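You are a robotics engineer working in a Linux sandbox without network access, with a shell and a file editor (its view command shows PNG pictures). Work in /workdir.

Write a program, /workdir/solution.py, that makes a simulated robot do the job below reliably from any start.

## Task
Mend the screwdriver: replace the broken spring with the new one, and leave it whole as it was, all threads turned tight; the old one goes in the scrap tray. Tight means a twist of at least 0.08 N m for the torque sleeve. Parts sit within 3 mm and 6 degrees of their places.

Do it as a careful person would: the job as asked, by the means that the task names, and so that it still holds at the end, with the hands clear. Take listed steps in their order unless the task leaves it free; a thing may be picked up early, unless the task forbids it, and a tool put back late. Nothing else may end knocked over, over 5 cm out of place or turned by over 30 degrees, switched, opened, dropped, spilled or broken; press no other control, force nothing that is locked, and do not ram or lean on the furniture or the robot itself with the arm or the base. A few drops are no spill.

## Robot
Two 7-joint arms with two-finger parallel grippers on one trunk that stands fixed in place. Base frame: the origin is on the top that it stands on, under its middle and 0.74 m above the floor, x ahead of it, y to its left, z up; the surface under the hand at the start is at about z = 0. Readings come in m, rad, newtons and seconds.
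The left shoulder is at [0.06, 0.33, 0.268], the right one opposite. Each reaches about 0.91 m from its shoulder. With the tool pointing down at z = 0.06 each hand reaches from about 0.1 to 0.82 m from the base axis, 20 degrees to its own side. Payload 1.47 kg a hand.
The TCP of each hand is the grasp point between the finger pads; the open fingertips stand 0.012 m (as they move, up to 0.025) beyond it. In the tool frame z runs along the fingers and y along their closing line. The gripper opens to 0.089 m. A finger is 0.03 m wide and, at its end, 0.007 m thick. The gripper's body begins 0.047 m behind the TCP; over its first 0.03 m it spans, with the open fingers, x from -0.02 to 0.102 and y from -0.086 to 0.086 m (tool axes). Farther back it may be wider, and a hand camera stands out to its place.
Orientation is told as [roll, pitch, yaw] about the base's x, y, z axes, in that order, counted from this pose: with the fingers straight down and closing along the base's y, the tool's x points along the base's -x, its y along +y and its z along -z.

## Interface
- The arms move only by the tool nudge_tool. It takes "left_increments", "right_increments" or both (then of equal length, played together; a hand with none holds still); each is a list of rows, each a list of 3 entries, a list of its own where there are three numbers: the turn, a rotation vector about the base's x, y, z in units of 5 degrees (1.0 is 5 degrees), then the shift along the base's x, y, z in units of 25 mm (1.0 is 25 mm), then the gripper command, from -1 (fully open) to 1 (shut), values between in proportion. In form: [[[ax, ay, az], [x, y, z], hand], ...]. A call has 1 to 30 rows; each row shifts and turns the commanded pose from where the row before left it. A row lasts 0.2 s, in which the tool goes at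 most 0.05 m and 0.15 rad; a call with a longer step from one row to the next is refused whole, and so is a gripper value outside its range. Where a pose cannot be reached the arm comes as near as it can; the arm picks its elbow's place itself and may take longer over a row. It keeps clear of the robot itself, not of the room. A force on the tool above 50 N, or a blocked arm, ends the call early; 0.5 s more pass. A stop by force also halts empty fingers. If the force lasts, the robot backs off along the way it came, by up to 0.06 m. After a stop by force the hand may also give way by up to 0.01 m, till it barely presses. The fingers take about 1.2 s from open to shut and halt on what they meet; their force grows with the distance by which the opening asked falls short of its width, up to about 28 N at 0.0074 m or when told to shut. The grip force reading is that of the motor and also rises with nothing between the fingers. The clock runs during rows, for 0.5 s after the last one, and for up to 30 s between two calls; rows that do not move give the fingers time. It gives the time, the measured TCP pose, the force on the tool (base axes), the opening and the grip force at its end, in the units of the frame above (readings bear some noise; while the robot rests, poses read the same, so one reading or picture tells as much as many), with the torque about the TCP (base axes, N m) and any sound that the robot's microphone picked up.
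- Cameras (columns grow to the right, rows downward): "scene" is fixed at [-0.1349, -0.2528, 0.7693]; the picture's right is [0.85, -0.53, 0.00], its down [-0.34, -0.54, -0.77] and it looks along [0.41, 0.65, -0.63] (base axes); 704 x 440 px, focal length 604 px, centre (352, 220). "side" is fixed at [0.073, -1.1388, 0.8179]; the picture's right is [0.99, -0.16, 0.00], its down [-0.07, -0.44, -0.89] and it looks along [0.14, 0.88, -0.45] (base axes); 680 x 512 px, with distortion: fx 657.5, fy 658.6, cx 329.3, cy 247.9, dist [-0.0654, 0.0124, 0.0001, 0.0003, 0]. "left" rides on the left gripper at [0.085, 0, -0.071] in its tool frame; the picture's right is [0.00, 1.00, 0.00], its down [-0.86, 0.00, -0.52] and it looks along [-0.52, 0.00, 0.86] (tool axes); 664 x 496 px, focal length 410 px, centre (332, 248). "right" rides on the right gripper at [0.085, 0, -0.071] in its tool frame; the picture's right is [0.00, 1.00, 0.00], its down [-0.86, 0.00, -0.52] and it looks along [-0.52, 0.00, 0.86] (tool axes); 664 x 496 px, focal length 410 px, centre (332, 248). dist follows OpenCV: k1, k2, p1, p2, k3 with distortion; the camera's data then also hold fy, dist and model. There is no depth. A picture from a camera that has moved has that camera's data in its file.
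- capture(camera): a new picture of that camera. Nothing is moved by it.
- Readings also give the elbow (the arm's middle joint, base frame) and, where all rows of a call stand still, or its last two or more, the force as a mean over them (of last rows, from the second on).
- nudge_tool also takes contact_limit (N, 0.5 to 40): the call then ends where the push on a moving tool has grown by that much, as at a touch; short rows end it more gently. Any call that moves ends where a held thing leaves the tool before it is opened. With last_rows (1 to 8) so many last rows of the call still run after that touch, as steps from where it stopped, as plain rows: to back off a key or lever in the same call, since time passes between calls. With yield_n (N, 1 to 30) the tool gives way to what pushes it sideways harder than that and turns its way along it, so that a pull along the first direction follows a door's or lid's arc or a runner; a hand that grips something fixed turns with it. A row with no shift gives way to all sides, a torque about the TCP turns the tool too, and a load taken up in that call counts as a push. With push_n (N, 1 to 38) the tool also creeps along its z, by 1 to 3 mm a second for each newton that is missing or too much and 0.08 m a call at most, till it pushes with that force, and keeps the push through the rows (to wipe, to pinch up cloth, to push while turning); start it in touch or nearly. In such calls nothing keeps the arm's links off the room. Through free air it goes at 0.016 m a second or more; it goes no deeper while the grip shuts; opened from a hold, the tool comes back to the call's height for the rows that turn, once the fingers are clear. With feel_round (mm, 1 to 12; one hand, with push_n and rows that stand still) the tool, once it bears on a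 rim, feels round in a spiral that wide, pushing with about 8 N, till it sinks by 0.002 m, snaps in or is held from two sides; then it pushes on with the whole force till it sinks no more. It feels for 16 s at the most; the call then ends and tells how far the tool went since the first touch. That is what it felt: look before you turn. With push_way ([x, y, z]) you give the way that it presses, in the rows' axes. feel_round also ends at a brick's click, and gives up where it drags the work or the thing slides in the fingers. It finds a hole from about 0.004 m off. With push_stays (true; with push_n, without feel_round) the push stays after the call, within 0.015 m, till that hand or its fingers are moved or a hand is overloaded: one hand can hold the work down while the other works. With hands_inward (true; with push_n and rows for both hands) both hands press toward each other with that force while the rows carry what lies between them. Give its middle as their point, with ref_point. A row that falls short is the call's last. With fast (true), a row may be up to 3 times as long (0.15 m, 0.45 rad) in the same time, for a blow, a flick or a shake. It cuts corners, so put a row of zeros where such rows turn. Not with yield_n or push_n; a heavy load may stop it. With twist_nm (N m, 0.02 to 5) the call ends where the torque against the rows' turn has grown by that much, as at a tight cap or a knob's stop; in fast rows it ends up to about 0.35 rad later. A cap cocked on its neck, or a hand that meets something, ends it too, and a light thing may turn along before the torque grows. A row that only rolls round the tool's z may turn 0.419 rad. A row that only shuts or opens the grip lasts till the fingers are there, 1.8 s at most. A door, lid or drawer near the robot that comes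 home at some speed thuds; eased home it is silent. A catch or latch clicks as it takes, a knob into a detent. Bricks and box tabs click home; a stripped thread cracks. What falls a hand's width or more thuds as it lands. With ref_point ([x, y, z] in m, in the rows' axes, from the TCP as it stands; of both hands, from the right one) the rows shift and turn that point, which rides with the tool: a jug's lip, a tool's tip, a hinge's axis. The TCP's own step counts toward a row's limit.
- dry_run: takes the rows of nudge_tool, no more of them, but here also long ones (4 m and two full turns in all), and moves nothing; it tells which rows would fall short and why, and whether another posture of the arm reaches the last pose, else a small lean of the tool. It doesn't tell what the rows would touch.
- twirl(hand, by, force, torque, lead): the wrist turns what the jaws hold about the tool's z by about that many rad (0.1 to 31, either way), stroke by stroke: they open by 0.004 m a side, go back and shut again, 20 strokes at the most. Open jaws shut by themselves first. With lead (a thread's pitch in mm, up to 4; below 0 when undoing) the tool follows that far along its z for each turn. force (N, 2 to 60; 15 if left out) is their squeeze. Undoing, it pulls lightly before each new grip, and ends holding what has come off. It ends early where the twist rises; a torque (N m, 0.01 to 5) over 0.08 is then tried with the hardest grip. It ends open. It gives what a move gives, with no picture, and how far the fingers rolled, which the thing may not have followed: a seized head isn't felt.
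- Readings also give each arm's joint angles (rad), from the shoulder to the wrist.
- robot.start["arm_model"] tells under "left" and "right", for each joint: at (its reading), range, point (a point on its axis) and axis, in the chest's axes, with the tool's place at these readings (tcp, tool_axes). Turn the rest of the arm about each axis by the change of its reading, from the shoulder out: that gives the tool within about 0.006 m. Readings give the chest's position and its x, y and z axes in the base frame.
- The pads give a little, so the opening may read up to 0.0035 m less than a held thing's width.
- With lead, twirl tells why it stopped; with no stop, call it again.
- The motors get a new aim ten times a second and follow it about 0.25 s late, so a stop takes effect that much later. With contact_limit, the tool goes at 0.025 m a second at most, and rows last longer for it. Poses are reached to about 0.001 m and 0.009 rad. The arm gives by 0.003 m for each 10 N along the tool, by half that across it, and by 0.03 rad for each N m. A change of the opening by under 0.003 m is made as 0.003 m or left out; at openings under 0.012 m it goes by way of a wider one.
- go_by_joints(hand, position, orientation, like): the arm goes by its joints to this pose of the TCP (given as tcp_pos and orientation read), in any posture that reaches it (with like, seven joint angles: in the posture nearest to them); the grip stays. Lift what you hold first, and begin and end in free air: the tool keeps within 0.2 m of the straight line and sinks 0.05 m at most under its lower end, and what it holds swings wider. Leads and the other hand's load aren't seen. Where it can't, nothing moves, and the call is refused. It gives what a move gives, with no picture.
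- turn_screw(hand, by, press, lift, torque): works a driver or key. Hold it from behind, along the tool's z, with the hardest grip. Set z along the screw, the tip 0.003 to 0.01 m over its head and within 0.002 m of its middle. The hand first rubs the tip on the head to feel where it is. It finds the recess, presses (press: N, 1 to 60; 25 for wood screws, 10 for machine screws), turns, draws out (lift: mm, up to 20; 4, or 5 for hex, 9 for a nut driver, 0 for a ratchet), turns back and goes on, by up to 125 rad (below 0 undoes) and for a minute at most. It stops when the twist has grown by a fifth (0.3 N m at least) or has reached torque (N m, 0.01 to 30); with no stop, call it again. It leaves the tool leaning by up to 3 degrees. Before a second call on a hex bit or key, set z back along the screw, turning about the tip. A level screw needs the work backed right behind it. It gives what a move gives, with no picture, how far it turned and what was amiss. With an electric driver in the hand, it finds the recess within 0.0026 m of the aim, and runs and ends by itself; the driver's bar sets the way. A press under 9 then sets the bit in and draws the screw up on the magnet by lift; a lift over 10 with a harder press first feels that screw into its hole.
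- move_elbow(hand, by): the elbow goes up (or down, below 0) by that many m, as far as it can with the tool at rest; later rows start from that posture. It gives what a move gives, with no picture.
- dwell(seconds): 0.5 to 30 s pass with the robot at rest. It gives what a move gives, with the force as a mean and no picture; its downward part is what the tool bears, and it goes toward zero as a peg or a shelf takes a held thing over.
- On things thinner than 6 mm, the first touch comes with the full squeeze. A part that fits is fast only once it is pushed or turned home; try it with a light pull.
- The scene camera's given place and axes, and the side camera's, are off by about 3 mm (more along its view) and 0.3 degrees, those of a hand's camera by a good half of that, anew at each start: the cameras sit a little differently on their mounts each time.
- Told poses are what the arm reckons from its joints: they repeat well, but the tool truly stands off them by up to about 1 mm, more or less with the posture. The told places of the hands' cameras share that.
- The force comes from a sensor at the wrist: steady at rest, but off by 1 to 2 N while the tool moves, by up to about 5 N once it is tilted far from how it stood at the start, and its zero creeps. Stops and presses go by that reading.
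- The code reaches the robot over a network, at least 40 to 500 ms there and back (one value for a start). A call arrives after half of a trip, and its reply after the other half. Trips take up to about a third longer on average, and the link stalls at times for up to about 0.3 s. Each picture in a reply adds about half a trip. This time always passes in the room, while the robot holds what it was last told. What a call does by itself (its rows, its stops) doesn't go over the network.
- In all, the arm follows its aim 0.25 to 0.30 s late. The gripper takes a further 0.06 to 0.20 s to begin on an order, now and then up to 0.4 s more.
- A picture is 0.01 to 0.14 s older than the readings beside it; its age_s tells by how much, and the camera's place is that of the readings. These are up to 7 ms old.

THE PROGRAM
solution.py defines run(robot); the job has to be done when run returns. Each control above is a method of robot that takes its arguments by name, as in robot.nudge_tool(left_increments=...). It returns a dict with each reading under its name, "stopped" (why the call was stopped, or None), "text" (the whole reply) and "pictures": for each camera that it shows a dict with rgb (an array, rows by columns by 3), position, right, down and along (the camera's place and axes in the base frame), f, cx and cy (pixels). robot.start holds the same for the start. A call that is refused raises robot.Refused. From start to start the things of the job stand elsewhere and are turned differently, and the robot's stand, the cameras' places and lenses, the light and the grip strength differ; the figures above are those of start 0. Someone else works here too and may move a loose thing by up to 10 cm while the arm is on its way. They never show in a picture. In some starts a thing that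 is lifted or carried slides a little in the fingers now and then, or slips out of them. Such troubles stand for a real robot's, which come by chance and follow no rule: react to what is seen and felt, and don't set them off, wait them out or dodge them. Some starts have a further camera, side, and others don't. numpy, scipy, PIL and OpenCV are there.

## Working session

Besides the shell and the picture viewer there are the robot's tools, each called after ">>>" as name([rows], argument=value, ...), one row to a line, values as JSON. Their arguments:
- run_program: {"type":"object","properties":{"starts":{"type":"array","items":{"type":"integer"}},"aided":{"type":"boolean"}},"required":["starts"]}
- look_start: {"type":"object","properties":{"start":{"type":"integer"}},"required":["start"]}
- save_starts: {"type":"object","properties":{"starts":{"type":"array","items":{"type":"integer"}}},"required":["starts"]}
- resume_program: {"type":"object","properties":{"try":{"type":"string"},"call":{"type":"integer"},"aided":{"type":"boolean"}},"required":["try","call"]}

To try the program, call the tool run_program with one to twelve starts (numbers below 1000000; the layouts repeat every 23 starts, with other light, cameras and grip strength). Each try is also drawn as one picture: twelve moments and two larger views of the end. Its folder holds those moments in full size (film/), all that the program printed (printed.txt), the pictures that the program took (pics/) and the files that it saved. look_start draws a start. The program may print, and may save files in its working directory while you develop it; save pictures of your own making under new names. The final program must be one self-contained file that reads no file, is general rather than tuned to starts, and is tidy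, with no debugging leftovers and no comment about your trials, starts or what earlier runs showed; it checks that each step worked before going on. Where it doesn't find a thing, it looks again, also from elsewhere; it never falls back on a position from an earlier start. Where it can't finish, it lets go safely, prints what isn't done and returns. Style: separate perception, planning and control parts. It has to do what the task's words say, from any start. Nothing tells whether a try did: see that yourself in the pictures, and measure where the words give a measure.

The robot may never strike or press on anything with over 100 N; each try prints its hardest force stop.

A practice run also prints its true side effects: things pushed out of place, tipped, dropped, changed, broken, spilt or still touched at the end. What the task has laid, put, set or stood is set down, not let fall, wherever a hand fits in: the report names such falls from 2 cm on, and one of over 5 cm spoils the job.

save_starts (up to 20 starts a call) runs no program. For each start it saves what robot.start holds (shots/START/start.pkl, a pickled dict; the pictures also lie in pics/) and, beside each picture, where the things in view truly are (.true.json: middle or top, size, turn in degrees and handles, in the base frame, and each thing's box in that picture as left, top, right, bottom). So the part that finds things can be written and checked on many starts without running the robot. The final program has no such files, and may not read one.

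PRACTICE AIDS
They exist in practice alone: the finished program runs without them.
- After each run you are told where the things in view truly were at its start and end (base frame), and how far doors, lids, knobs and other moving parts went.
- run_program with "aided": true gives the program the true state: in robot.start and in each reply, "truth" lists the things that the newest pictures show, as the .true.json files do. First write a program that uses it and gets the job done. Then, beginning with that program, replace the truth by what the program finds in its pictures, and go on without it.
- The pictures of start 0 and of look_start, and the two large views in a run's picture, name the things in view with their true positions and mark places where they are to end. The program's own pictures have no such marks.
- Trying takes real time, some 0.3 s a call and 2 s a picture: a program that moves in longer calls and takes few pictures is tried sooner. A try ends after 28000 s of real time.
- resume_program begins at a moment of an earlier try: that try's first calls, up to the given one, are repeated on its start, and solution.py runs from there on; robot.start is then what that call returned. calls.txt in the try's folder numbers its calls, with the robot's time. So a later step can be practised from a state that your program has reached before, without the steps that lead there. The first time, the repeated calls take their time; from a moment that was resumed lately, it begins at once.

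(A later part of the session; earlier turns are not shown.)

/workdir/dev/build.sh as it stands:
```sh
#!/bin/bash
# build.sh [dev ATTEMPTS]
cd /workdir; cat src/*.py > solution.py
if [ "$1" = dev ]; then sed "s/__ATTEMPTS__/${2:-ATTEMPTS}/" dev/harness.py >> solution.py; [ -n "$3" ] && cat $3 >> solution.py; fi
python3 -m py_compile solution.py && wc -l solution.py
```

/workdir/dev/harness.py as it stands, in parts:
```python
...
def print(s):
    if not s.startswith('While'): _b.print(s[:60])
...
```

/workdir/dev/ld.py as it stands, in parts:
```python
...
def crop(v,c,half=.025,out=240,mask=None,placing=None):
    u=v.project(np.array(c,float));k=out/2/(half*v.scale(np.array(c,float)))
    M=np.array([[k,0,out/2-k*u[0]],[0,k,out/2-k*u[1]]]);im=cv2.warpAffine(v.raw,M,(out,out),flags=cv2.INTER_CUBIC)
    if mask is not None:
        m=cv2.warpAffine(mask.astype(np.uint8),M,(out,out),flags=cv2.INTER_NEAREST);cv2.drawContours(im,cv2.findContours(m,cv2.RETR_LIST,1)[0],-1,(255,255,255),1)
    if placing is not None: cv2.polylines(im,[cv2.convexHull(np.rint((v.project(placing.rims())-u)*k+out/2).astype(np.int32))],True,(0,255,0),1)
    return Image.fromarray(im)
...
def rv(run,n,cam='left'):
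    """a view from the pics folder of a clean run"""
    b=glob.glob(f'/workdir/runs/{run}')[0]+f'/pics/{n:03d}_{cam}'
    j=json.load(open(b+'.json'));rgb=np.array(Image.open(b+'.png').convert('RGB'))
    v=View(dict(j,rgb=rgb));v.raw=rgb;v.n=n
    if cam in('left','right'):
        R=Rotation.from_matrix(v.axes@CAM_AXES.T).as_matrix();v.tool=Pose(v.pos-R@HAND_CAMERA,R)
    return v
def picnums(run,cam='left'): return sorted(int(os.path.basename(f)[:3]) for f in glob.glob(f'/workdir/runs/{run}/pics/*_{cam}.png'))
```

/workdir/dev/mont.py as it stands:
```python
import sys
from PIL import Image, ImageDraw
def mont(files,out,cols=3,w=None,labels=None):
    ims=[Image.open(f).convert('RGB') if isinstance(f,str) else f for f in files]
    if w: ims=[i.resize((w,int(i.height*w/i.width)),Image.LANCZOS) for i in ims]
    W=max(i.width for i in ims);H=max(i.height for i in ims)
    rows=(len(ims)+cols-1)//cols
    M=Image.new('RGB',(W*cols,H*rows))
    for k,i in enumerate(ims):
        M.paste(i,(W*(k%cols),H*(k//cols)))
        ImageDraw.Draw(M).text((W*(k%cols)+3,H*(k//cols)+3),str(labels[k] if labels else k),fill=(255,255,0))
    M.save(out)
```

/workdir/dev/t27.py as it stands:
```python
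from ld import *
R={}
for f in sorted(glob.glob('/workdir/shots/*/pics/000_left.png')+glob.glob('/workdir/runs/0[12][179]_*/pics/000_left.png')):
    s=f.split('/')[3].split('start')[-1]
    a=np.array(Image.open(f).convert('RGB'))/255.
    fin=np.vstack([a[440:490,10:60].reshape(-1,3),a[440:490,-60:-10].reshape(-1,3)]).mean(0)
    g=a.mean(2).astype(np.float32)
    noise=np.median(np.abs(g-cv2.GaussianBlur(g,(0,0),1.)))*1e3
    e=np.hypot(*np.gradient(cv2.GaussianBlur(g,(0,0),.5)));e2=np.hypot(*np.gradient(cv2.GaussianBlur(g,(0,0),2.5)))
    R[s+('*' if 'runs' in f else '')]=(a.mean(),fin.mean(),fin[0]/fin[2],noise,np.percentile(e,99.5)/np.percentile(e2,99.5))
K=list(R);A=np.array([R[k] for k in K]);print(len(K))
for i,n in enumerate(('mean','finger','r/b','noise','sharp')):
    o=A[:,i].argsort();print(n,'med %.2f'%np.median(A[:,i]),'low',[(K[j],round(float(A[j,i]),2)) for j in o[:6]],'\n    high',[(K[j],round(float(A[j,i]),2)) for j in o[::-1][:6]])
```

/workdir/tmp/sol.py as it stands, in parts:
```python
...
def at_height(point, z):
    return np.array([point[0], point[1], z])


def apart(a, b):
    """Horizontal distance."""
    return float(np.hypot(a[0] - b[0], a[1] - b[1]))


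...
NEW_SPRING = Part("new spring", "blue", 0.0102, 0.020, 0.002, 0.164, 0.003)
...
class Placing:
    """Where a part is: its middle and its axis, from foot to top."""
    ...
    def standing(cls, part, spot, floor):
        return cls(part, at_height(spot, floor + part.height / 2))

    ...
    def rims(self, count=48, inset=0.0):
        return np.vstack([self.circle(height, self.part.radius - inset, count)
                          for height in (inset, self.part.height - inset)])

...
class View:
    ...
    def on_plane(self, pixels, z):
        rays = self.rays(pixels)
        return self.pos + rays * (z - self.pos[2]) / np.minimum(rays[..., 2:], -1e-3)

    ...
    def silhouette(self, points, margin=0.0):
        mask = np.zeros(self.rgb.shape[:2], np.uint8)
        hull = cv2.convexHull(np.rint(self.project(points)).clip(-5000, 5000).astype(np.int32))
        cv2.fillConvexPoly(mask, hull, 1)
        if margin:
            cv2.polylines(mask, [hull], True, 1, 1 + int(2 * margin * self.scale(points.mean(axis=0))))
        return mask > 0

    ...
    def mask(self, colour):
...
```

>>> save_starts(starts=[5020,5021,5022,5023,5024,5025,5026,5027,5028,5029,5030,5031,5032,5033,5034,5035,5036,5037,5038,5039])

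```text
shots/5020: start.pkl, pics/000_scene.true.json, pics/000_right.true.json, pics/000_left.true.json, pics/000_side.true.json
shots/5021: start.pkl, pics/000_scene.true.json, pics/000_right.true.json, pics/000_left.true.json, pics/000_side.true.json
shots/5022: start.pkl, pics/000_scene.true.json, pics/000_right.true.json, pics/000_left.true.json, pics/000_side.true.json
shots/5023: start.pkl, pics/000_scene.true.json, pics/000_right.true.json, pics/000_left.true.json, pics/000_side.true.json
shots/5024: start.pkl, pics/000_scene.true.json, pics/000_right.true.json, pics/000_left.true.json, pics/000_side.true.json
shots/5025: start.pkl, pics/000_scene.true.json, pics/000_right.true.json, pics/000_left.true.json, pics/000_side.true.json
shots/5026: start.pkl, pics/000_scene.true.json, pics/000_right.true.json, pics/000_left.true.json, pics/000_side.true.json
shots/5027: start.pkl, pics/000_scene.true.json, pics/000_right.true.json, pics/000_left.true.json, pics/000_side.true.json
shots/5028: start.pkl, pics/000_scene.true.json, pics/000_right.true.json, pics/000_left.true.json, pics/000_side.true.json
shots/5029: start.pkl, pics/000_scene.true.json, pics/000_right.true.json, pics/000_left.true.json, pics/000_side.true.json
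shots/5030: start.pkl, pics/000_scene.true.json, pics/000_right.true.json, pics/000_left.true.json, pics/000_side.true.json
shots/5031: start.pkl, pics/000_scene.true.json, pics/000_right.true.json, pics/000_left.true.json, pics/000_side.true.json
shots/5032: start.pkl, pics/000_scene.true.json, pics/000_right.true.json, pics/000_left.true.json, pics/000_side.true.json
shots/5033: start.pkl, pics/000_scene.true.json, pics/000_right.true.json, pics/000_left.true.json, pics/000_side.true.json
shots/5034: start.pkl, pics/000_scene.true.json, pics/000_right.true.json, pics/000_left.true.json, pics/000_side.true.json
shots/5035: start.pkl, pics/000_scene.true.json, pics/000_right.true.json, pics/000_left.true.json, pics/000_side.true.json
shots/5036: start.pkl, pics/000_scene.true.json, pics/000_right.true.json, pics/000_left.true.json, pics/000_side.true.json
shots/5037: start.pkl, pics/000_scene.true.json, pics/000_right.true.json, pics/000_left.true.json, pics/000_side.true.json
shots/5038: start.pkl, pics/000_scene.true.json, pics/000_right.true.json, pics/000_left.true.json, pics/000_side.true.json
shots/5039: start.pkl, pics/000_scene.true.json, pics/000_right.true.json, pics/000_left.true.json, pics/000_side.true.json
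```

>>> save_starts(starts=[5040,5041,5042,5043,5044,5045,5046,5047,5048,5049,5050,5051,5052,5053,5054,5055,5056,5057,5058,5059])

```text
shots/5040: start.pkl, pics/000_scene.true.json, pics/000_right.true.json, pics/000_left.true.json, pics/000_side.true.json
shots/5041: start.pkl, pics/000_scene.true.json, pics/000_right.true.json, pics/000_left.true.json, pics/000_side.true.json
shots/5042: start.pkl, pics/000_scene.true.json, pics/000_right.true.json, pics/000_left.true.json, pics/000_side.true.json
shots/5043: start.pkl, pics/000_scene.true.json, pics/000_right.true.json, pics/000_left.true.json, pics/000_side.true.json
shots/5044: start.pkl, pics/000_scene.true.json, pics/000_right.true.json, pics/000_left.true.json, pics/000_side.true.json
shots/5045: start.pkl, pics/000_scene.true.json, pics/000_right.true.json, pics/000_left.true.json, pics/000_side.true.json
shots/5046: start.pkl, pics/000_scene.true.json, pics/000_right.true.json, pics/000_left.true.json, pics/000_side.true.json
shots/5047: start.pkl, pics/000_scene.true.json, pics/000_right.true.json, pics/000_left.true.json, pics/000_side.true.json
shots/5048: start.pkl, pics/000_scene.true.json, pics/000_right.true.json, pics/000_left.true.json, pics/000_side.true.json
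shots/5049: start.pkl, pics/000_scene.true.json, pics/000_right.true.json, pics/000_left.true.json, pics/000_side.true.json
shots/5050: start.pkl, pics/000_scene.true.json, pics/000_right.true.json, pics/000_left.true.json, pics/000_side.true.json
shots/5051: start.pkl, pics/000_scene.true.json, pics/000_right.true.json, pics/000_left.true.json, pics/000_side.true.json
shots/5052: start.pkl, pics/000_scene.true.json, pics/000_right.true.json, pics/000_left.true.json, pics/000_side.true.json
shots/5053: start.pkl, pics/000_scene.true.json, pics/000_right.true.json, pics/000_left.true.json, pics/000_side.true.json
shots/5054: start.pkl, pics/000_scene.true.json, pics/000_right.true.json, pics/000_left.true.json, pics/000_side.true.json
shots/5055: start.pkl, pics/000_scene.true.json, pics/000_right.true.json, pics/000_left.true.json, pics/000_side.true.json
shots/5056: start.pkl, pics/000_scene.true.json, pics/000_right.true.json, pics/000_left.true.json, pics/000_side.true.json
shots/5057: start.pkl, pics/000_scene.true.json, pics/000_right.true.json, pics/000_left.true.json, pics/000_side.true.json
shots/5058: start.pkl, pics/000_scene.true.json, pics/000_right.true.json, pics/000_left.true.json, pics/000_side.true.json
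shots/5059: start.pkl, pics/000_scene.true.json, pics/000_right.true.json, pics/000_left.true.json, pics/000_side.true.json
```

>>> save_starts(starts=[5060,5061,5062,5063,5064,5065,5066,5067,5068,5069,5070,5071,5072,5073,5074,5075,5076,5077,5078,5079])

```text
shots/5060: start.pkl, pics/000_scene.true.json, pics/000_right.true.json, pics/000_left.true.json, pics/000_side.true.json
shots/5061: start.pkl, pics/000_scene.true.json, pics/000_right.true.json, pics/000_left.true.json, pics/000_side.true.json
shots/5062: start.pkl, pics/000_scene.true.json, pics/000_right.true.json, pics/000_left.true.json, pics/000_side.true.json
shots/5063: start.pkl, pics/000_scene.true.json, pics/000_right.true.json, pics/000_left.true.json, pics/000_side.true.json
shots/5064: start.pkl, pics/000_scene.true.json, pics/000_right.true.json, pics/000_left.true.json, pics/000_side.true.json
shots/5065: start.pkl, pics/000_scene.true.json, pics/000_right.true.json, pics/000_left.true.json, pics/000_side.true.json
shots/5066: start.pkl, pics/000_scene.true.json, pics/000_right.true.json, pics/000_left.true.json, pics/000_side.true.json
shots/5067: start.pkl, pics/000_scene.true.json, pics/000_right.true.json, pics/000_left.true.json, pics/000_side.true.json
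shots/5068: start.pkl, pics/000_scene.true.json, pics/000_right.true.json, pics/000_left.true.json, pics/000_side.true.json
shots/5069: start.pkl, pics/000_scene.true.json, pics/000_right.true.json, pics/000_left.true.json, pics/000_side.true.json
shots/5070: start.pkl, pics/000_scene.true.json, pics/000_right.true.json, pics/000_left.true.json, pics/000_side.true.json
shots/5071: start.pkl, pics/000_scene.true.json, pics/000_right.true.json, pics/000_left.true.json, pics/000_side.true.json
shots/5072: start.pkl, pics/000_scene.true.json, pics/000_right.true.json, pics/000_left.true.json, pics/000_side.true.json
shots/5073: start.pkl, pics/000_scene.true.json, pics/000_right.true.json, pics/000_left.true.json, pics/000_side.true.json
shots/5074: start.pkl, pics/000_scene.true.json, pics/000_right.true.json, pics/000_left.true.json, pics/000_side.true.json
shots/5075: start.pkl, pics/000_scene.true.json, pics/000_right.true.json, pics/000_left.true.json, pics/000_side.true.json
shots/5076: start.pkl, pics/000_scene.true.json, pics/000_right.true.json, pics/000_left.true.json, pics/000_side.true.json
shots/5077: start.pkl, pics/000_scene.true.json, pics/000_right.true.json, pics/000_left.true.json, pics/000_side.true.json
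shots/5078: start.pkl, pics/000_scene.true.json, pics/000_right.true.json, pics/000_left.true.json, pics/000_side.true.json
shots/5079: start.pkl, pics/000_scene.true.json, pics/000_right.true.json, pics/000_left.true.json, pics/000_side.true.json
```

>>> save_starts(starts=[5080,5081,5082,5083,5084,5085,5086,5087,5088,5089,5090,5091,5092,5093,5094,5095,5096,5097,5098,5099])

```text
shots/5080: start.pkl, pics/000_scene.true.json, pics/000_right.true.json, pics/000_left.true.json, pics/000_side.true.json
shots/5081: start.pkl, pics/000_scene.true.json, pics/000_right.true.json, pics/000_left.true.json, pics/000_side.true.json
shots/5082: start.pkl, pics/000_scene.true.json, pics/000_right.true.json, pics/000_left.true.json, pics/000_side.true.json
shots/5083: start.pkl, pics/000_scene.true.json, pics/000_right.true.json, pics/000_left.true.json, pics/000_side.true.json
shots/5084: start.pkl, pics/000_scene.true.json, pics/000_right.true.json, pics/000_left.true.json, pics/000_side.true.json
shots/5085: start.pkl, pics/000_scene.true.json, pics/000_right.true.json, pics/000_left.true.json, pics/000_side.true.json
shots/5086: start.pkl, pics/000_scene.true.json, pics/000_right.true.json, pics/000_left.true.json, pics/000_side.true.json
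shots/5087: start.pkl, pics/000_scene.true.json, pics/000_right.true.json, pics/000_left.true.json, pics/000_side.true.json
shots/5088: start.pkl, pics/000_scene.true.json, pics/000_right.true.json, pics/000_left.true.json, pics/000_side.true.json
shots/5089: start.pkl, pics/000_scene.true.json, pics/000_right.true.json, pics/000_left.true.json, pics/000_side.true.json
shots/5090: start.pkl, pics/000_scene.true.json, pics/000_right.true.json, pics/000_left.true.json, pics/000_side.true.json
shots/5091: start.pkl, pics/000_scene.true.json, pics/000_right.true.json, pics/000_left.true.json, pics/000_side.true.json
shots/5092: start.pkl, pics/000_scene.true.json, pics/000_right.true.json, pics/000_left.true.json, pics/000_side.true.json
shots/5093: start.pkl, pics/000_scene.true.json, pics/000_right.true.json, pics/000_left.true.json, pics/000_side.true.json
shots/5094: start.pkl, pics/000_scene.true.json, pics/000_right.true.json, pics/000_left.true.json, pics/000_side.true.json
shots/5095: start.pkl, pics/000_scene.true.json, pics/000_right.true.json, pics/000_left.true.json, pics/000_side.true.json
shots/5096: start.pkl, pics/000_scene.true.json, pics/000_right.true.json, pics/000_left.true.json, pics/000_side.true.json
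shots/5097: start.pkl, pics/000_scene.true.json, pics/000_right.true.json, pics/000_left.true.json, pics/000_side.true.json
shots/5098: start.pkl, pics/000_scene.true.json, pics/000_right.true.json, pics/000_left.true.json, pics/000_side.true.json
shots/5099: start.pkl, pics/000_scene.true.json, pics/000_right.true.json, pics/000_left.true.json, pics/000_side.true.json
```

>>> save_starts(starts=[5100,5101,5102,5103,5104,5105,5106,5107,5108,5109,5110,5111,5112,5113,5114,5115,5116,5117,5118,5119])

```text
shots/5100: start.pkl, pics/000_scene.true.json, pics/000_right.true.json, pics/000_left.true.json, pics/000_side.true.json
shots/5101: start.pkl, pics/000_scene.true.json, pics/000_right.true.json, pics/000_left.true.json, pics/000_side.true.json
shots/5102: start.pkl, pics/000_scene.true.json, pics/000_right.true.json, pics/000_left.true.json, pics/000_side.true.json
shots/5103: start.pkl, pics/000_scene.true.json, pics/000_right.true.json, pics/000_left.true.json, pics/000_side.true.json
shots/5104: start.pkl, pics/000_scene.true.json, pics/000_right.true.json, pics/000_left.true.json, pics/000_side.true.json
shots/5105: start.pkl, pics/000_scene.true.json, pics/000_right.true.json, pics/000_left.true.json, pics/000_side.true.json
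shots/5106: start.pkl, pics/000_scene.true.json, pics/000_right.true.json, pics/000_left.true.json, pics/000_side.true.json
shots/5107: start.pkl, pics/000_scene.true.json, pics/000_right.true.json, pics/000_left.true.json, pics/000_side.true.json
shots/5108: start.pkl, pics/000_scene.true.json, pics/000_right.true.json, pics/000_left.true.json, pics/000_side.true.json
shots/5109: start.pkl, pics/000_scene.true.json, pics/000_right.true.json, pics/000_left.true.json, pics/000_side.true.json
shots/5110: start.pkl, pics/000_scene.true.json, pics/000_right.true.json, pics/000_left.true.json, pics/000_side.true.json
shots/5111: start.pkl, pics/000_scene.true.json, pics/000_right.true.json, pics/000_left.true.json, pics/000_side.true.json
shots/5112: start.pkl, pics/000_scene.true.json, pics/000_right.true.json, pics/000_left.true.json, pics/000_side.true.json
shots/5113: start.pkl, pics/000_scene.true.json, pics/000_right.true.json, pics/000_left.true.json, pics/000_side.true.json
shots/5114: start.pkl, pics/000_scene.true.json, pics/000_right.true.json, pics/000_left.true.json, pics/000_side.true.json
shots/5115: start.pkl, pics/000_scene.true.json, pics/000_right.true.json, pics/000_left.true.json, pics/000_side.true.json
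shots/5116: start.pkl, pics/000_scene.true.json, pics/000_right.true.json, pics/000_left.true.json, pics/000_side.true.json
shots/5117: start.pkl, pics/000_scene.true.json, pics/000_right.true.json, pics/000_left.true.json, pics/000_side.true.json
shots/5118: start.pkl, pics/000_scene.true.json, pics/000_right.true.json, pics/000_left.true.json, pics/000_side.true.json
shots/5119: start.pkl, pics/000_scene.true.json, pics/000_right.true.json, pics/000_left.true.json, pics/000_side.true.json
```

```bash
cd /workdir/dev && python3 t27.py && cat > t28.py <<'E'
from ld import *
for cam in('scene','side','right'):
    R={f.split('/')[3]:np.array(Image.open(f).convert('RGB')).mean()/255 for f in glob.glob(f'/workdir/shots/*/pics/000_{cam}.png')}
    o=sorted(R,key=R.get);print(cam,len(R),round(np.median(list(R.values())),2),[(k,round(float(R[k]),2)) for k in o[:4]+o[-4:]])
E
python3 t28.py
```

```text
201
mean med 0.40 low [('259550', 0.3), ('681499', 0.3), ('1', 0.31), ('5092', 0.31), ('5085', 0.31), ('5059', 0.32)] 
    high [('778820*', 0.74), ('5052', 0.52), ('5030', 0.52), ('5084', 0.5), ('15', 0.48), ('5004', 0.48)]
finger med 0.27 low [('5032', 0.15), ('556787*', 0.15), ('5092', 0.17), ('259550', 0.18), ('5075', 0.18), ('133*', 0.19)] 
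    high [('778820*', 0.5), ('5106', 0.43), ('5058', 0.41), ('489240', 0.4), ('5028', 0.4), ('5037', 0.39)]
r/b med 1.04 low [('5083', 0.88), ('911631', 0.88), ('5043', 0.88), ('9', 0.88), ('681499', 0.89), ('5056', 0.89)] 
    high [('5012', 1.34), ('31414', 1.24), ('115*', 1.2), ('5', 1.2), ('5054', 1.2), ('5003', 1.17)]
noise med 2.51 low [('13', 1.35), ('5064', 1.41), ('5039', 1.43), ('5083', 1.43), ('376951*', 1.44), ('5015', 1.46)] 
    high [('5060', 5.02), ('5101', 5.02), ('5075', 4.89), ('5091', 4.85), ('5065', 4.84), ('121*', 4.83)]
sharp med 2.45 low [('5073', 1.78), ('5090', 1.83), ('5097', 1.84), ('262150', 1.88), ('129*', 1.89), ('5093', 1.92)] 
    high [('5075', 3.59), ('5115', 3.5), ('5026', 3.48), ('5095', 3.43), ('5001', 3.4), ('12', 3.36)]
scene 163 0.48 [('5059', 0.33), ('17', 0.38), ('5088', 0.39), ('5092', 0.39), ('5002', 0.58), ('5110', 0.59), ('882168', 0.62), ('5034', 0.72)]
side 163 0.49 [('5090', 0.36), ('5102', 0.39), ('1', 0.41), ('681499', 0.42), ('5049', 0.58), ('22', 0.59), ('5070', 0.61), ('5065', 0.61)]
right 163 0.5 [('5026', 0.37), ('13', 0.38), ('5102', 0.4), ('5103', 0.42), ('5019', 0.59), ('5015', 0.6), ('5017', 0.62), ('12', 0.65)]
```

```bash
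cd /workdir && bash dev/build.sh && python3 dev/tidy.py && diff tmp/v1.py solution.py; cp solution.py tmp/v2.py
```

```text
1769 solution.py
once: ['__bool__', 'run']
undefined: set()
long: []
trailing: []
blank runs: []
218a219,220
> # Greatest brightness as a share of the bench's; "dark" takes in black faces that catch the light.
> SHADES = {"black": 0.55, "dark": 0.66}
334,335c336,337
<             if colour == "black":
<                 found = (value < 0.55 * self.grey_level) & (saturation * value < 0.07)
---
>             if colour in SHADES:
>                 found = (value < SHADES[colour] * self.grey_level) & (saturation * value < 0.07)
472,473c474,475
<     deep_in_black = depth_within(view.mask("black")) > 0.008 * scale
<     beside_sleeve = depth_within(~deep_in_black) < 1 + 0.012 * scale
---
>     deep_in_sleeve = (depth_within(view.mask("dark")) > 0.008 * scale) & view.mask("black")
>     beside_sleeve = depth_within(~deep_in_sleeve) < 1 + 0.012 * scale
```

>>> run_program(starts=[5012,31414,5083,911631,681499,259550,5052,5030,5073,5090,5060,5075])

```text
start 5012: the program ran to its end; ended at 1324 s after 554 calls; force stops 0; side effects: none; picture: runs/029_start5012/film.png
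truly, at the start (base frame, m): new spring middle [0.22, 0.175, 0.01], turned -88.0 degrees; torque sleeve middle [0.2, 0.36, 0.174], turned -90.0 degrees; scrap tray top [0.18, 0.52, 0.004], turned -90.0 degrees; purple and green fan jig middle [0.349, -0.063, 0.031], turned -90.0 degrees
truly, at the end (base frame, m): new spring middle [0.201, 0.361, 0.174], turned -29.0 degrees; thrust ring middle [0.182, 0.026, 0.005], turned -171.0 degrees; torque sleeve middle [0.14, 0.11, 0.023], turned -173.0 degrees; broken spring middle [0.182, 0.521, 0.014], turned -60.0 degrees; scrap tray top [0.18, 0.52, 0.004], turned -90.0 degrees; channel chart middle [0.541, -0.285, 0.133], turned -90.0 degrees; purple and green fan jig middle [0.349, -0.063, 0.031], turned -90.0 degrees; ageing supply middle [0.33, -0.285, 0.038], turned -90.0 degrees; wide red plug middle [0.202, -0.194, 0.005], turned -90.0 degrees; narrow white plug middle [0.201, -0.107, 0.005], turned -90.0 degrees; wide white plug middle [0.202, -0.059, 0.005], turned -90.0 degrees; pink and blue fan jig middle [0.349, -0.507, 0.031], turned -90.0 degrees; white charging lead middle [0.079, -0.082, 0.002]
While trying to fit the new spring: the new spring is nowhere to be seen.
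While trying to fit the new spring: the new spring is nowhere to be seen.
While trying to fit the new spring: the new spring is nowhere to be seen.
While trying to fit the new spring: the new spring is nowhere to be seen.
While trying to fit the new spring: the new spring is nowhere to be seen.
While trying to fit the new spring: the left hand finds no clear way.
While trying to fit the new spring: the left hand finds no clear way.
While trying to fit the new spring: the left hand finds no clear way.
While trying to stand clear: the left hand finds no clear way.
While trying to stand clear: the left hand finds no clear way.
While trying to stand clear: the left hand finds no clear way.
While trying to stand clear: the left hand finds no clear way.
While trying to stand clear: the left hand finds no clear way.
While trying to stand clear: the left hand finds no clear way.
While trying to stand clear: the left hand finds no clear way.
While trying to stand clear: the left hand finds no clear way.
While trying to stand clear: the left hand finds no clear way.
While trying to stand clear: the left hand finds no clear way.
While trying to stand clear: the left hand finds no clear way.
While trying to stand clear: the left hand finds no clear way.
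While trying to stand clear: the left hand finds no clear way.
While trying to stand clear: the left hand finds no clear way.
While trying to stand clear: the left hand finds no clear way.
While trying to stand clear: the left hand finds no clear way.
Not done: fit the new spring; fit the thrust ring; fit the torque sleeve; tighten the torque sleeve; stand clear.

start 31414: the program ran to its end; ended at 610 s after 294 calls; force stops 0; side effects: none; picture: runs/029_start31414/film.png
truly, at the start (base frame, m): new spring middle [0.213, 0.205, 0.01], turned 132.0 degrees; torque sleeve middle [0.2, 0.31, 0.174], turned -90.0 degrees; scrap tray top [0.18, 0.47, 0.004], turned -90.0 degrees; purple and green fan jig middle [0.349, -0.113, 0.031], turned -90.0 degrees; clutch leaflet middle [0.421, 0.278, 0.133], turned -85.0 degrees; wide white plug middle [0.202, -0.109, 0.005], turned -90.0 degrees
truly, at the end (base frame, m): torque sleeve middle [0.2, 0.31, 0.174], turned -92.0 degrees; broken spring middle [0.18, 0.469, 0.014], turned -46.0 degrees; scrap tray top [0.18, 0.47, 0.004], turned -90.0 degrees; purple and green fan jig middle [0.349, -0.113, 0.031], turned -90.0 degrees; ageing supply middle [0.33, -0.335, 0.038], turned -90.0 degrees; channel chart middle [0.541, -0.335, 0.133], turned -90.0 degrees; narrow white plug middle [0.201, -0.157, 0.005], turned -90.0 degrees; wide red plug middle [0.202, -0.244, 0.005], turned -90.0 degrees; wide white plug middle [0.202, -0.109, 0.005], turned -90.0 degrees
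While trying to take off the thrust ring: the thrust ring slipped out of the fingers.
The screwdriver is mended.

start 5083: the program ran to its end; ended at 610 s after 271 calls; force stops 0; side effects: none; picture: runs/029_start5083/film.png
truly, at the start (base frame, m): new spring middle [0.177, 0.221, 0.01], turned 125.0 degrees; torque sleeve middle [0.2, 0.31, 0.174], turned -90.0 degrees; scrap tray top [0.18, 0.47, 0.004], turned -90.0 degrees; clutch leaflet middle [0.445, 0.241, 0.133], turned -74.0 degrees; purple and green fan jig middle [0.349, -0.113, 0.031], turned -90.0 degrees; wide white plug middle [0.202, -0.109, 0.005], turned -90.0 degrees; cordless screwdriver middle [0.2, 0.31, 0.114], turned -90.0 degrees; narrow white plug middle [0.201, -0.157, 0.005], turned -90.0 degrees
truly, at the end (base frame, m): new spring middle [0.2, 0.311, 0.174], turned 171.0 degrees; torque sleeve middle [0.2, 0.31, 0.174], turned -25.0 degrees; broken spring middle [0.178, 0.466, 0.014], turned -41.0 degrees; scrap tray top [0.18, 0.47, 0.004], turned -90.0 degrees; purple and green fan jig middle [0.349, -0.113, 0.031], turned -90.0 degrees; ageing supply middle [0.33, -0.335, 0.038], turned -90.0 degrees; channel chart middle [0.541, -0.335, 0.133], turned -90.0 degrees; narrow white plug middle [0.201, -0.157, 0.005], turned -90.0 degrees; wide red plug middle [0.202, -0.244, 0.005], turned -90.0 degrees; wide white plug middle [0.202, -0.109, 0.005], turned -90.0 degrees
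The screwdriver is mended.

start 911631: the program ran to its end; ended at 922 s after 433 calls; force stops 0; side effects: none; picture: runs/029_start911631/film.png
truly, at the start (base frame, m): new spring middle [0.291, 0.384, 0.01], turned -106.0 degrees; torque sleeve middle [0.2, 0.31, 0.174], turned -90.0 degrees; scrap tray top [0.18, 0.47, 0.004], turned -90.0 degrees; clutch leaflet middle [0.456, 0.215, 0.133], turned -79.0 degrees; purple and green fan jig middle [0.349, -0.113, 0.031], turned -90.0 degrees
truly, at the end (base frame, m): new spring middle [0.2, 0.308, 0.174], turned -81.0 degrees; thrust ring middle [0.2, 0.31, 0.189], turned -110.0 degrees; torque sleeve middle [0.2, 0.31, 0.174], turned 34.0 degrees; broken spring middle [0.177, 0.47, 0.014], turned -45.0 degrees; scrap tray top [0.18, 0.47, 0.004], turned -90.0 degrees; purple and green fan jig middle [0.349, -0.113, 0.031], turned -90.0 degrees; ageing supply middle [0.33, -0.335, 0.038], turned -90.0 degrees; channel chart middle [0.541, -0.335, 0.133], turned -90.0 degrees; narrow white plug middle [0.201, -0.157, 0.005], turned -90.0 degrees; wide red plug middle [0.202, -0.244, 0.005], turned -90.0 degrees; wide white plug middle [0.202, -0.109, 0.005], turned -90.0 degrees
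While trying to take off the torque sleeve: the torque sleeve slipped out of the fingers.
While trying to fit the new spring: the new spring is not in the fingers.
While trying to fit the thrust ring: the thrust ring slipped out of the fingers.
While trying to fit the torque sleeve: the torque sleeve slipped out of the fingers.
The screwdriver is mended.

start 681499: the program ran to its end; ended at 591 s after 287 calls; force stops 0; side effects: none; picture: runs/029_start681499/film.png
truly, at the start (base frame, m): new spring middle [0.07, 0.092, 0.01], turned 10.0 degrees; torque sleeve middle [0.2, 0.31, 0.174], turned -90.0 degrees; scrap tray top [0.18, 0.47, 0.004], turned -90.0 degrees; purple and green fan jig middle [0.349, -0.113, 0.031], turned -90.0 degrees; channel chart middle [0.541, -0.335, 0.133], turned -90.0 degrees; clutch leaflet middle [0.38, 0.337, 0.133], turned -96.0 degrees; wide white plug middle [0.202, -0.109, 0.005], turned -90.0 degrees
truly, at the end (base frame, m): new spring middle [0.201, 0.31, 0.174], turned -8.0 degrees; torque sleeve middle [0.2, 0.31, 0.174], turned 18.0 degrees; broken spring middle [0.181, 0.468, 0.014], turned -44.0 degrees; scrap tray top [0.18, 0.47, 0.004], turned -90.0 degrees; purple and green fan jig middle [0.349, -0.113, 0.031], turned -90.0 degrees; ageing supply middle [0.33, -0.335, 0.038], turned -90.0 degrees; channel chart middle [0.541, -0.335, 0.133], turned -90.0 degrees; narrow white plug middle [0.201, -0.157, 0.005], turned -90.0 degrees; wide red plug middle [0.202, -0.244, 0.005], turned -90.0 degrees; wide white plug middle [0.202, -0.109, 0.005], turned -90.0 degrees
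The screwdriver is mended.

start 259550: the program ran to its end; ended at 456 s after 246 calls; force stops 0; side effects: none; picture: runs/029_start259550/film.png
truly, at the start (base frame, m): new spring middle [0.277, 0.249, 0.01], turned -95.0 degrees; torque sleeve middle [0.2, 0.31, 0.174], turned -90.0 degrees; scrap tray top [0.18, 0.47, 0.004], turned -90.0 degrees; clutch leaflet middle [0.449, 0.218, 0.133], turned -92.0 degrees; purple and green fan jig middle [0.349, -0.113, 0.031], turned -90.0 degrees
truly, at the end (base frame, m): new spring middle [0.2, 0.31, 0.174], turned -98.0 degrees; torque sleeve middle [0.2, 0.31, 0.174], turned -98.0 degrees; broken spring middle [0.179, 0.468, 0.014], turned -46.0 degrees; scrap tray top [0.18, 0.47, 0.004], turned -90.0 degrees; purple and green fan jig middle [0.349, -0.113, 0.031], turned -90.0 degrees; ageing supply middle [0.33, -0.335, 0.038], turned -90.0 degrees; channel chart middle [0.541, -0.335, 0.133], turned -90.0 degrees; narrow white plug middle [0.201, -0.157, 0.005], turned -90.0 degrees; wide red plug middle [0.202, -0.244, 0.005], turned -90.0 degrees; wide white plug middle [0.202, -0.109, 0.005], turned -90.0 degrees
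The screwdriver is mended.

start 5052: the program ran to its end; ended at 616 s after 313 calls; force stops 0; side effects: none; picture: runs/029_start5052/film.png
truly, at the start (base frame, m): new spring middle [0.073, 0.205, 0.01], turned -159.0 degrees; torque sleeve middle [0.2, 0.31, 0.174], turned -90.0 degrees; scrap tray top [0.18, 0.47, 0.004], turned -90.0 degrees; cordless screwdriver middle [0.2, 0.31, 0.114], turned -90.0 degrees; clutch leaflet middle [0.41, 0.209, 0.133], turned -99.0 degrees; scrap tray middle [0.18, 0.47, 0.015], turned -90.0 degrees; purple and green fan jig middle [0.349, -0.113, 0.031], turned -90.0 degrees
truly, at the end (base frame, m): torque sleeve middle [0.2, 0.31, 0.174], turned 62.0 degrees; broken spring middle [0.179, 0.467, 0.014], turned -38.0 degrees; scrap tray top [0.18, 0.47, 0.004], turned -90.0 degrees; purple and green fan jig middle [0.349, -0.113, 0.031], turned -90.0 degrees; ageing supply middle [0.33, -0.335, 0.038], turned -90.0 degrees; channel chart middle [0.541, -0.335, 0.133], turned -90.0 degrees; narrow white plug middle [0.201, -0.156, 0.005], turned -90.0 degrees; wide red plug middle [0.202, -0.243, 0.005], turned -90.0 degrees; wide white plug middle [0.202, -0.109, 0.005], turned -90.0 degrees
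While trying to lay the new spring ready: the new spring is not in the fingers.
The screwdriver is mended.

start 5030: the program ran to its end; ended at 619 s after 297 calls; force stops 0; side effects: none; picture: runs/029_start5030/film.png
truly, at the start (base frame, m): new spring middle [0.041, 0.199, 0.01], turned 143.0 degrees; torque sleeve middle [0.2, 0.31, 0.174], turned -90.0 degrees; scrap tray top [0.18, 0.47, 0.004], turned -90.0 degrees; clutch leaflet middle [0.456, 0.281, 0.133], turned -87.0 degrees; purple and green fan jig middle [0.349, -0.113, 0.031], turned -90.0 degrees; cordless screwdriver middle [0.2, 0.31, 0.114], turned -90.0 degrees; wide white plug middle [0.202, -0.109, 0.005], turned -90.0 degrees; scrap tray middle [0.18, 0.47, 0.015], turned -90.0 degrees; narrow white plug middle [0.201, -0.157, 0.005], turned -90.0 degrees
truly, at the end (base frame, m): new spring middle [0.2, 0.31, 0.174], turned -152.0 degrees; thrust ring middle [0.2, 0.31, 0.189], turned -126.0 degrees; torque sleeve middle [0.2, 0.31, 0.174], turned -116.0 degrees; broken spring middle [0.178, 0.467, 0.014], turned -46.0 degrees; scrap tray top [0.18, 0.47, 0.004], turned -90.0 degrees; purple and green fan jig middle [0.349, -0.113, 0.031], turned -90.0 degrees; ageing supply middle [0.33, -0.335, 0.038], turned -90.0 degrees; channel chart middle [0.541, -0.335, 0.133], turned -90.0 degrees; narrow white plug middle [0.201, -0.157, 0.005], turned -90.0 degrees; wide red plug middle [0.202, -0.244, 0.005], turned -90.0 degrees; wide white plug middle [0.202, -0.109, 0.005], turned -90.0 degrees
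While trying to fit the thrust ring: the thrust ring is not in the fingers.
The screwdriver is mended.

start 5073: the program ran to its end; ended at 516 s after 260 calls; force stops 0; side effects: none; picture: runs/029_start5073/film.png
truly, at the start (base frame, m): new spring middle [0.201, 0.164, 0.01], turned 138.0 degrees; torque sleeve middle [0.2, 0.31, 0.174], turned -90.0 degrees; scrap tray top [0.18, 0.47, 0.004], turned -90.0 degrees; purple and green fan jig middle [0.349, -0.113, 0.031], turned -90.0 degrees; clutch leaflet middle [0.43, 0.282, 0.133], turned -106.0 degrees; cordless screwdriver middle [0.2, 0.31, 0.114], turned -90.0 degrees; wide white plug middle [0.202, -0.109, 0.005], turned -90.0 degrees; scrap tray middle [0.18, 0.47, 0.015], turned -90.0 degrees
truly, at the end (base frame, m): new spring middle [0.201, 0.311, 0.174], turned -166.0 degrees; torque sleeve middle [0.2, 0.31, 0.174], turned -139.0 degrees; broken spring middle [0.177, 0.467, 0.014], turned -43.0 degrees; scrap tray top [0.18, 0.47, 0.004], turned -90.0 degrees; purple and green fan jig middle [0.349, -0.113, 0.031], turned -90.0 degrees; ageing supply middle [0.33, -0.335, 0.038], turned -90.0 degrees; channel chart middle [0.541, -0.335, 0.133], turned -90.0 degrees; narrow white plug middle [0.201, -0.156, 0.005], turned -90.0 degrees; wide red plug middle [0.202, -0.243, 0.005], turned -90.0 degrees; wide white plug middle [0.202, -0.109, 0.005], turned -90.0 degrees
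The screwdriver is mended.

start 5090: the program ran to its end; ended at 478 s after 248 calls; force stops 0; side effects: none; picture: runs/029_start5090/film.png
truly, at the start (base frame, m): new spring middle [0.195, 0.153, 0.01], turned 42.0 degrees; torque sleeve middle [0.2, 0.31, 0.174], turned -90.0 degrees; scrap tray top [0.18, 0.47, 0.004], turned -90.0 degrees; clutch leaflet middle [0.459, 0.207, 0.133], turned -84.0 degrees; scrap tray middle [0.18, 0.47, 0.015], turned -90.0 degrees
truly, at the end (base frame, m): new spring middle [0.199, 0.31, 0.174], turned 86.0 degrees; torque sleeve middle [0.2, 0.31, 0.174], turned -112.0 degrees; broken spring middle [0.177, 0.467, 0.014], turned -46.0 degrees; scrap tray top [0.18, 0.47, 0.004], turned -90.0 degrees; purple and green fan jig middle [0.349, -0.113, 0.031], turned -90.0 degrees; ageing supply middle [0.33, -0.335, 0.038], turned -90.0 degrees; channel chart middle [0.541, -0.335, 0.133], turned -90.0 degrees; narrow white plug middle [0.201, -0.157, 0.005], turned -90.0 degrees; wide red plug middle [0.202, -0.244, 0.005], turned -90.0 degrees; wide white plug middle [0.202, -0.109, 0.005], turned -90.0 degrees
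The screwdriver is mended.

start 5060: the program ran to its end; ended at 538 s after 292 calls; force stops 0; side effects: none; picture: runs/029_start5060/film.png
truly, at the start (base frame, m): new spring middle [0.177, 0.221, 0.01], turned 125.0 degrees; torque sleeve middle [0.2, 0.31, 0.174], turned -90.0 degrees; scrap tray top [0.18, 0.47, 0.004], turned -90.0 degrees; clutch leaflet middle [0.445, 0.241, 0.133], turned -74.0 degrees; purple and green fan jig middle [0.349, -0.113, 0.031], turned -90.0 degrees
truly, at the end (base frame, m): new spring middle [0.2, 0.31, 0.174], turned 171.0 degrees; torque sleeve middle [0.2, 0.31, 0.174], turned -84.0 degrees; broken spring middle [0.18, 0.471, 0.014], turned -45.0 degrees; scrap tray top [0.18, 0.47, 0.004], turned -90.0 degrees; purple and green fan jig middle [0.349, -0.113, 0.031], turned -90.0 degrees; ageing supply middle [0.33, -0.335, 0.038], turned -90.0 degrees; channel chart middle [0.541, -0.335, 0.133], turned -90.0 degrees; narrow white plug middle [0.201, -0.157, 0.005], turned -90.0 degrees; wide red plug middle [0.202, -0.244, 0.005], turned -90.0 degrees; wide white plug middle [0.202, -0.109, 0.005], turned -90.0 degrees
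While trying to fit the torque sleeve: the torque sleeve is not where it was.
The screwdriver is mended.

start 5075: the program ran to its end; ended at 603 s after 296 calls; force stops 0; side effects: none; picture: runs/029_start5075/film.png
truly, at the start (base frame, m): new spring middle [0.073, 0.205, 0.01], turned -159.0 degrees; torque sleeve middle [0.2, 0.31, 0.174], turned -90.0 degrees; scrap tray top [0.18, 0.47, 0.004], turned -90.0 degrees; cordless screwdriver middle [0.2, 0.31, 0.114], turned -90.0 degrees; clutch leaflet middle [0.41, 0.209, 0.133], turned -99.0 degrees; scrap tray middle [0.18, 0.47, 0.015], turned -90.0 degrees; purple and green fan jig middle [0.349, -0.113, 0.031], turned -90.0 degrees
truly, at the end (base frame, m): new spring middle [0.2, 0.31, 0.174], turned -84.0 degrees; thrust ring middle [0.2, 0.31, 0.189], turned -56.0 degrees; torque sleeve middle [0.2, 0.31, 0.174], turned -27.0 degrees; broken spring middle [0.179, 0.469, 0.014], turned -37.0 degrees; scrap tray top [0.18, 0.47, 0.004], turned -90.0 degrees; purple and green fan jig middle [0.349, -0.113, 0.031], turned -90.0 degrees; ageing supply middle [0.33, -0.335, 0.038], turned -90.0 degrees; channel chart middle [0.541, -0.335, 0.133], turned -90.0 degrees; narrow white plug middle [0.201, -0.156, 0.005], turned -90.0 degrees; wide red plug middle [0.202, -0.243, 0.005], turned -90.0 degrees; wide white plug middle [0.202, -0.109, 0.005], turned -90.0 degrees
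While trying to fit the thrust ring: the thrust ring slipped out of the fingers.
The screwdriver is mended.
```

```bash
cd /workdir/dev && cat > t29.py <<'E'
from ld import *
r='029_start5012';ims=[];ns=picnums(r)
st=[n for n in ns if abs(rv(r,n).tool.pos[2]-.272)<.004 and apart(rv(r,n).tool.pos,(.2,.36))<.01]
print(st,ns[-6:])
for n in ns[-6:]:
    v=rv(r,n);print(n,v.tool.pos,round(v.tool.side,2),round(v.tool.tilt,2),v.on_plane(v.centre,.01))
v=rv(r,st[-1]);g=Placing.standing(NEW_SPRING,at_height(v.tool.pos,0),.164)
px=v.silhouette(g.rims());h,s,val=v.hsv;m=px&(h>190)&(h<290)
print('spring hue',np.percentile(h[m],[10,50,90]),'sat',np.percentile(s[m],[10,50,90]),'val',np.percentile(val[m],[10,50,90]))
b=(s<.4)&(val>.3);print('grey',np.median(v.rgb[b],0),np.percentile(s[b],[10,50,90]))
ims=[Image.fromarray(v.raw).resize((530,400)),crop(v,g.centre,.03,400,v.mask('blue')).resize((530,400)),Image.fromarray(rv(r,ns[-1]).raw).resize((530,400)),Image.open(sorted(glob.glob(f'/workdir/runs/{r}/film/*'))[-1]).convert('RGB').resize((530,400))]
mont(ims,'/workdir/tmp/m.png',2)
E
python3 t29.py; tail -5 ../runs/029_start5012/calls.txt; grep -c dry_run ../runs/029_start5012/calls.txt; ls ../runs/029_start5012/film
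```

```text
[19, 122, 146, 170, 171, 197, 207, 266, 334, 427, 539] [591, 594, 597, 600, 606, 610]
591 [0.376 0.203 0.379] -0.39 0.36 [0.344 0.216 0.01 ]
594 [0.356 0.499 0.379] 0.52 0.35 [0.326 0.482 0.01 ]
597 [0.113 0.668 0.379] 1.42 0.35 [0.108 0.633 0.01 ]
600 [-0.116  0.622  0.378] 2.11 0.35 [-0.099  0.591  0.01 ]
606 [ 0.473 -0.095  0.169] -0.8 0.35 [ 0.477 -0.099  0.01 ]
610 [ 0.463 -0.148  0.16 ] -1.85 0.0 [ 0.476 -0.101  0.01 ]
spring hue [221.46  224.902 260.975] sat [0.132 0.382 0.507] val [0.128 0.27  0.489]
grey [0.541 0.479 0.422] [0.165 0.201 0.273]
550 1310.6 s capture
551 1311.9 s dry_run
552 1318.7 s nudge_tool
553 1322.9 s nudge_tool
554 1323.2 s capture
123
00_0s.png
01_45s.png
02_95s.png
03_158s.png
04_248s.png
05_381s.png
06_556s.png
07_648s.png
08_781s.png
09_925s.png
10_1118s.png
11_1324s.png
```

View /workdir/tmp/m.png

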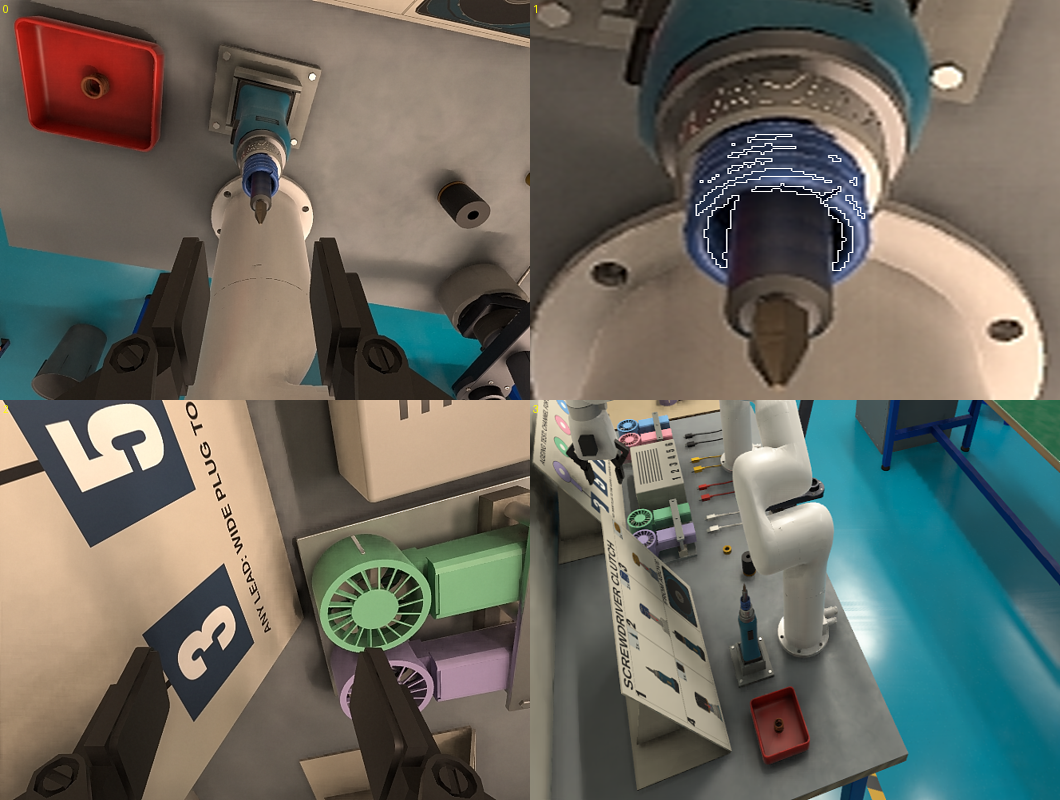

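```bash
cd /workdir/dev && cat > t30.py <<'E'
from ld import *
def cast(rgb):
    px=rgb[::4,::4].reshape(-1,3); val=px.max(1)
    g=px[(px.min(1)>.65*val)&(val>.35*np.percentile(val,90))]
    g=g[g.max(1)<=np.percentile(g.max(1),60)]
    c=np.median(g/g.mean(1,keepdims=True),0); return c
out=[]
for d in sorted(x for g in('017*','019*','021*','029*') for x in glob.glob('/workdir/runs/'+g)):
    r=d.split('/')[-1]
    C=np.array([cast(cv2.GaussianBlur(np.array(Image.open(f'{d}/pics/{n:03d}_left.png').convert('RGB'),np.float32)/255,(0,0),.7)) for n in picnums(r)])
    rb=C[:,0]/C[:,2]
    out.append((np.median(rb),r[9:],np.percentile(rb,[0,10,90,100]),np.percentile(C[:,1],[0,50,100])))
out.sort(key=lambda x:x[0])
for o in out[:4]+out[22:26]+out[-5:]: print('%.2f'%o[0],*o[1:])
E
python3 t30.py
```

```text
0.81 911631 [0.807 0.809 0.819 0.834] [1.022 1.025 1.029]
0.84 122 [0.83  0.835 0.852 0.854] [1.015 1.019 1.025]
0.85 5083 [0.83  0.835 0.855 0.864] [1.019 1.022 1.026]
0.86 116 [0.845 0.848 0.863 0.867] [1.009 1.012 1.019]
0.94 989230 [0.931 0.933 0.947 0.961] [1.014 1.017 1.019]
0.94 5075 [0.934 0.938 0.953 0.977] [1.009 1.012 1.017]
0.95 120 [0.936 0.938 0.955 0.962] [1.007 1.009 1.015]
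0.95 119 [0.94  0.941 0.956 0.962] [1.032 1.036 1.039]
1.05 121 [1.032 1.036 1.056 1.067] [1.006 1.008 1.016]
1.07 134 [1.055 1.057 1.075 1.084] [1.004 1.006 1.014]
1.13 31414 [1.112 1.118 1.132 1.144] [1.013 1.015 1.021]
1.13 115 [1.121 1.124 1.139 1.146] [1.009 1.012 1.016]
1.24 5012 [1.184 1.217 1.253 1.298] [0.998 1.    1.011]
```

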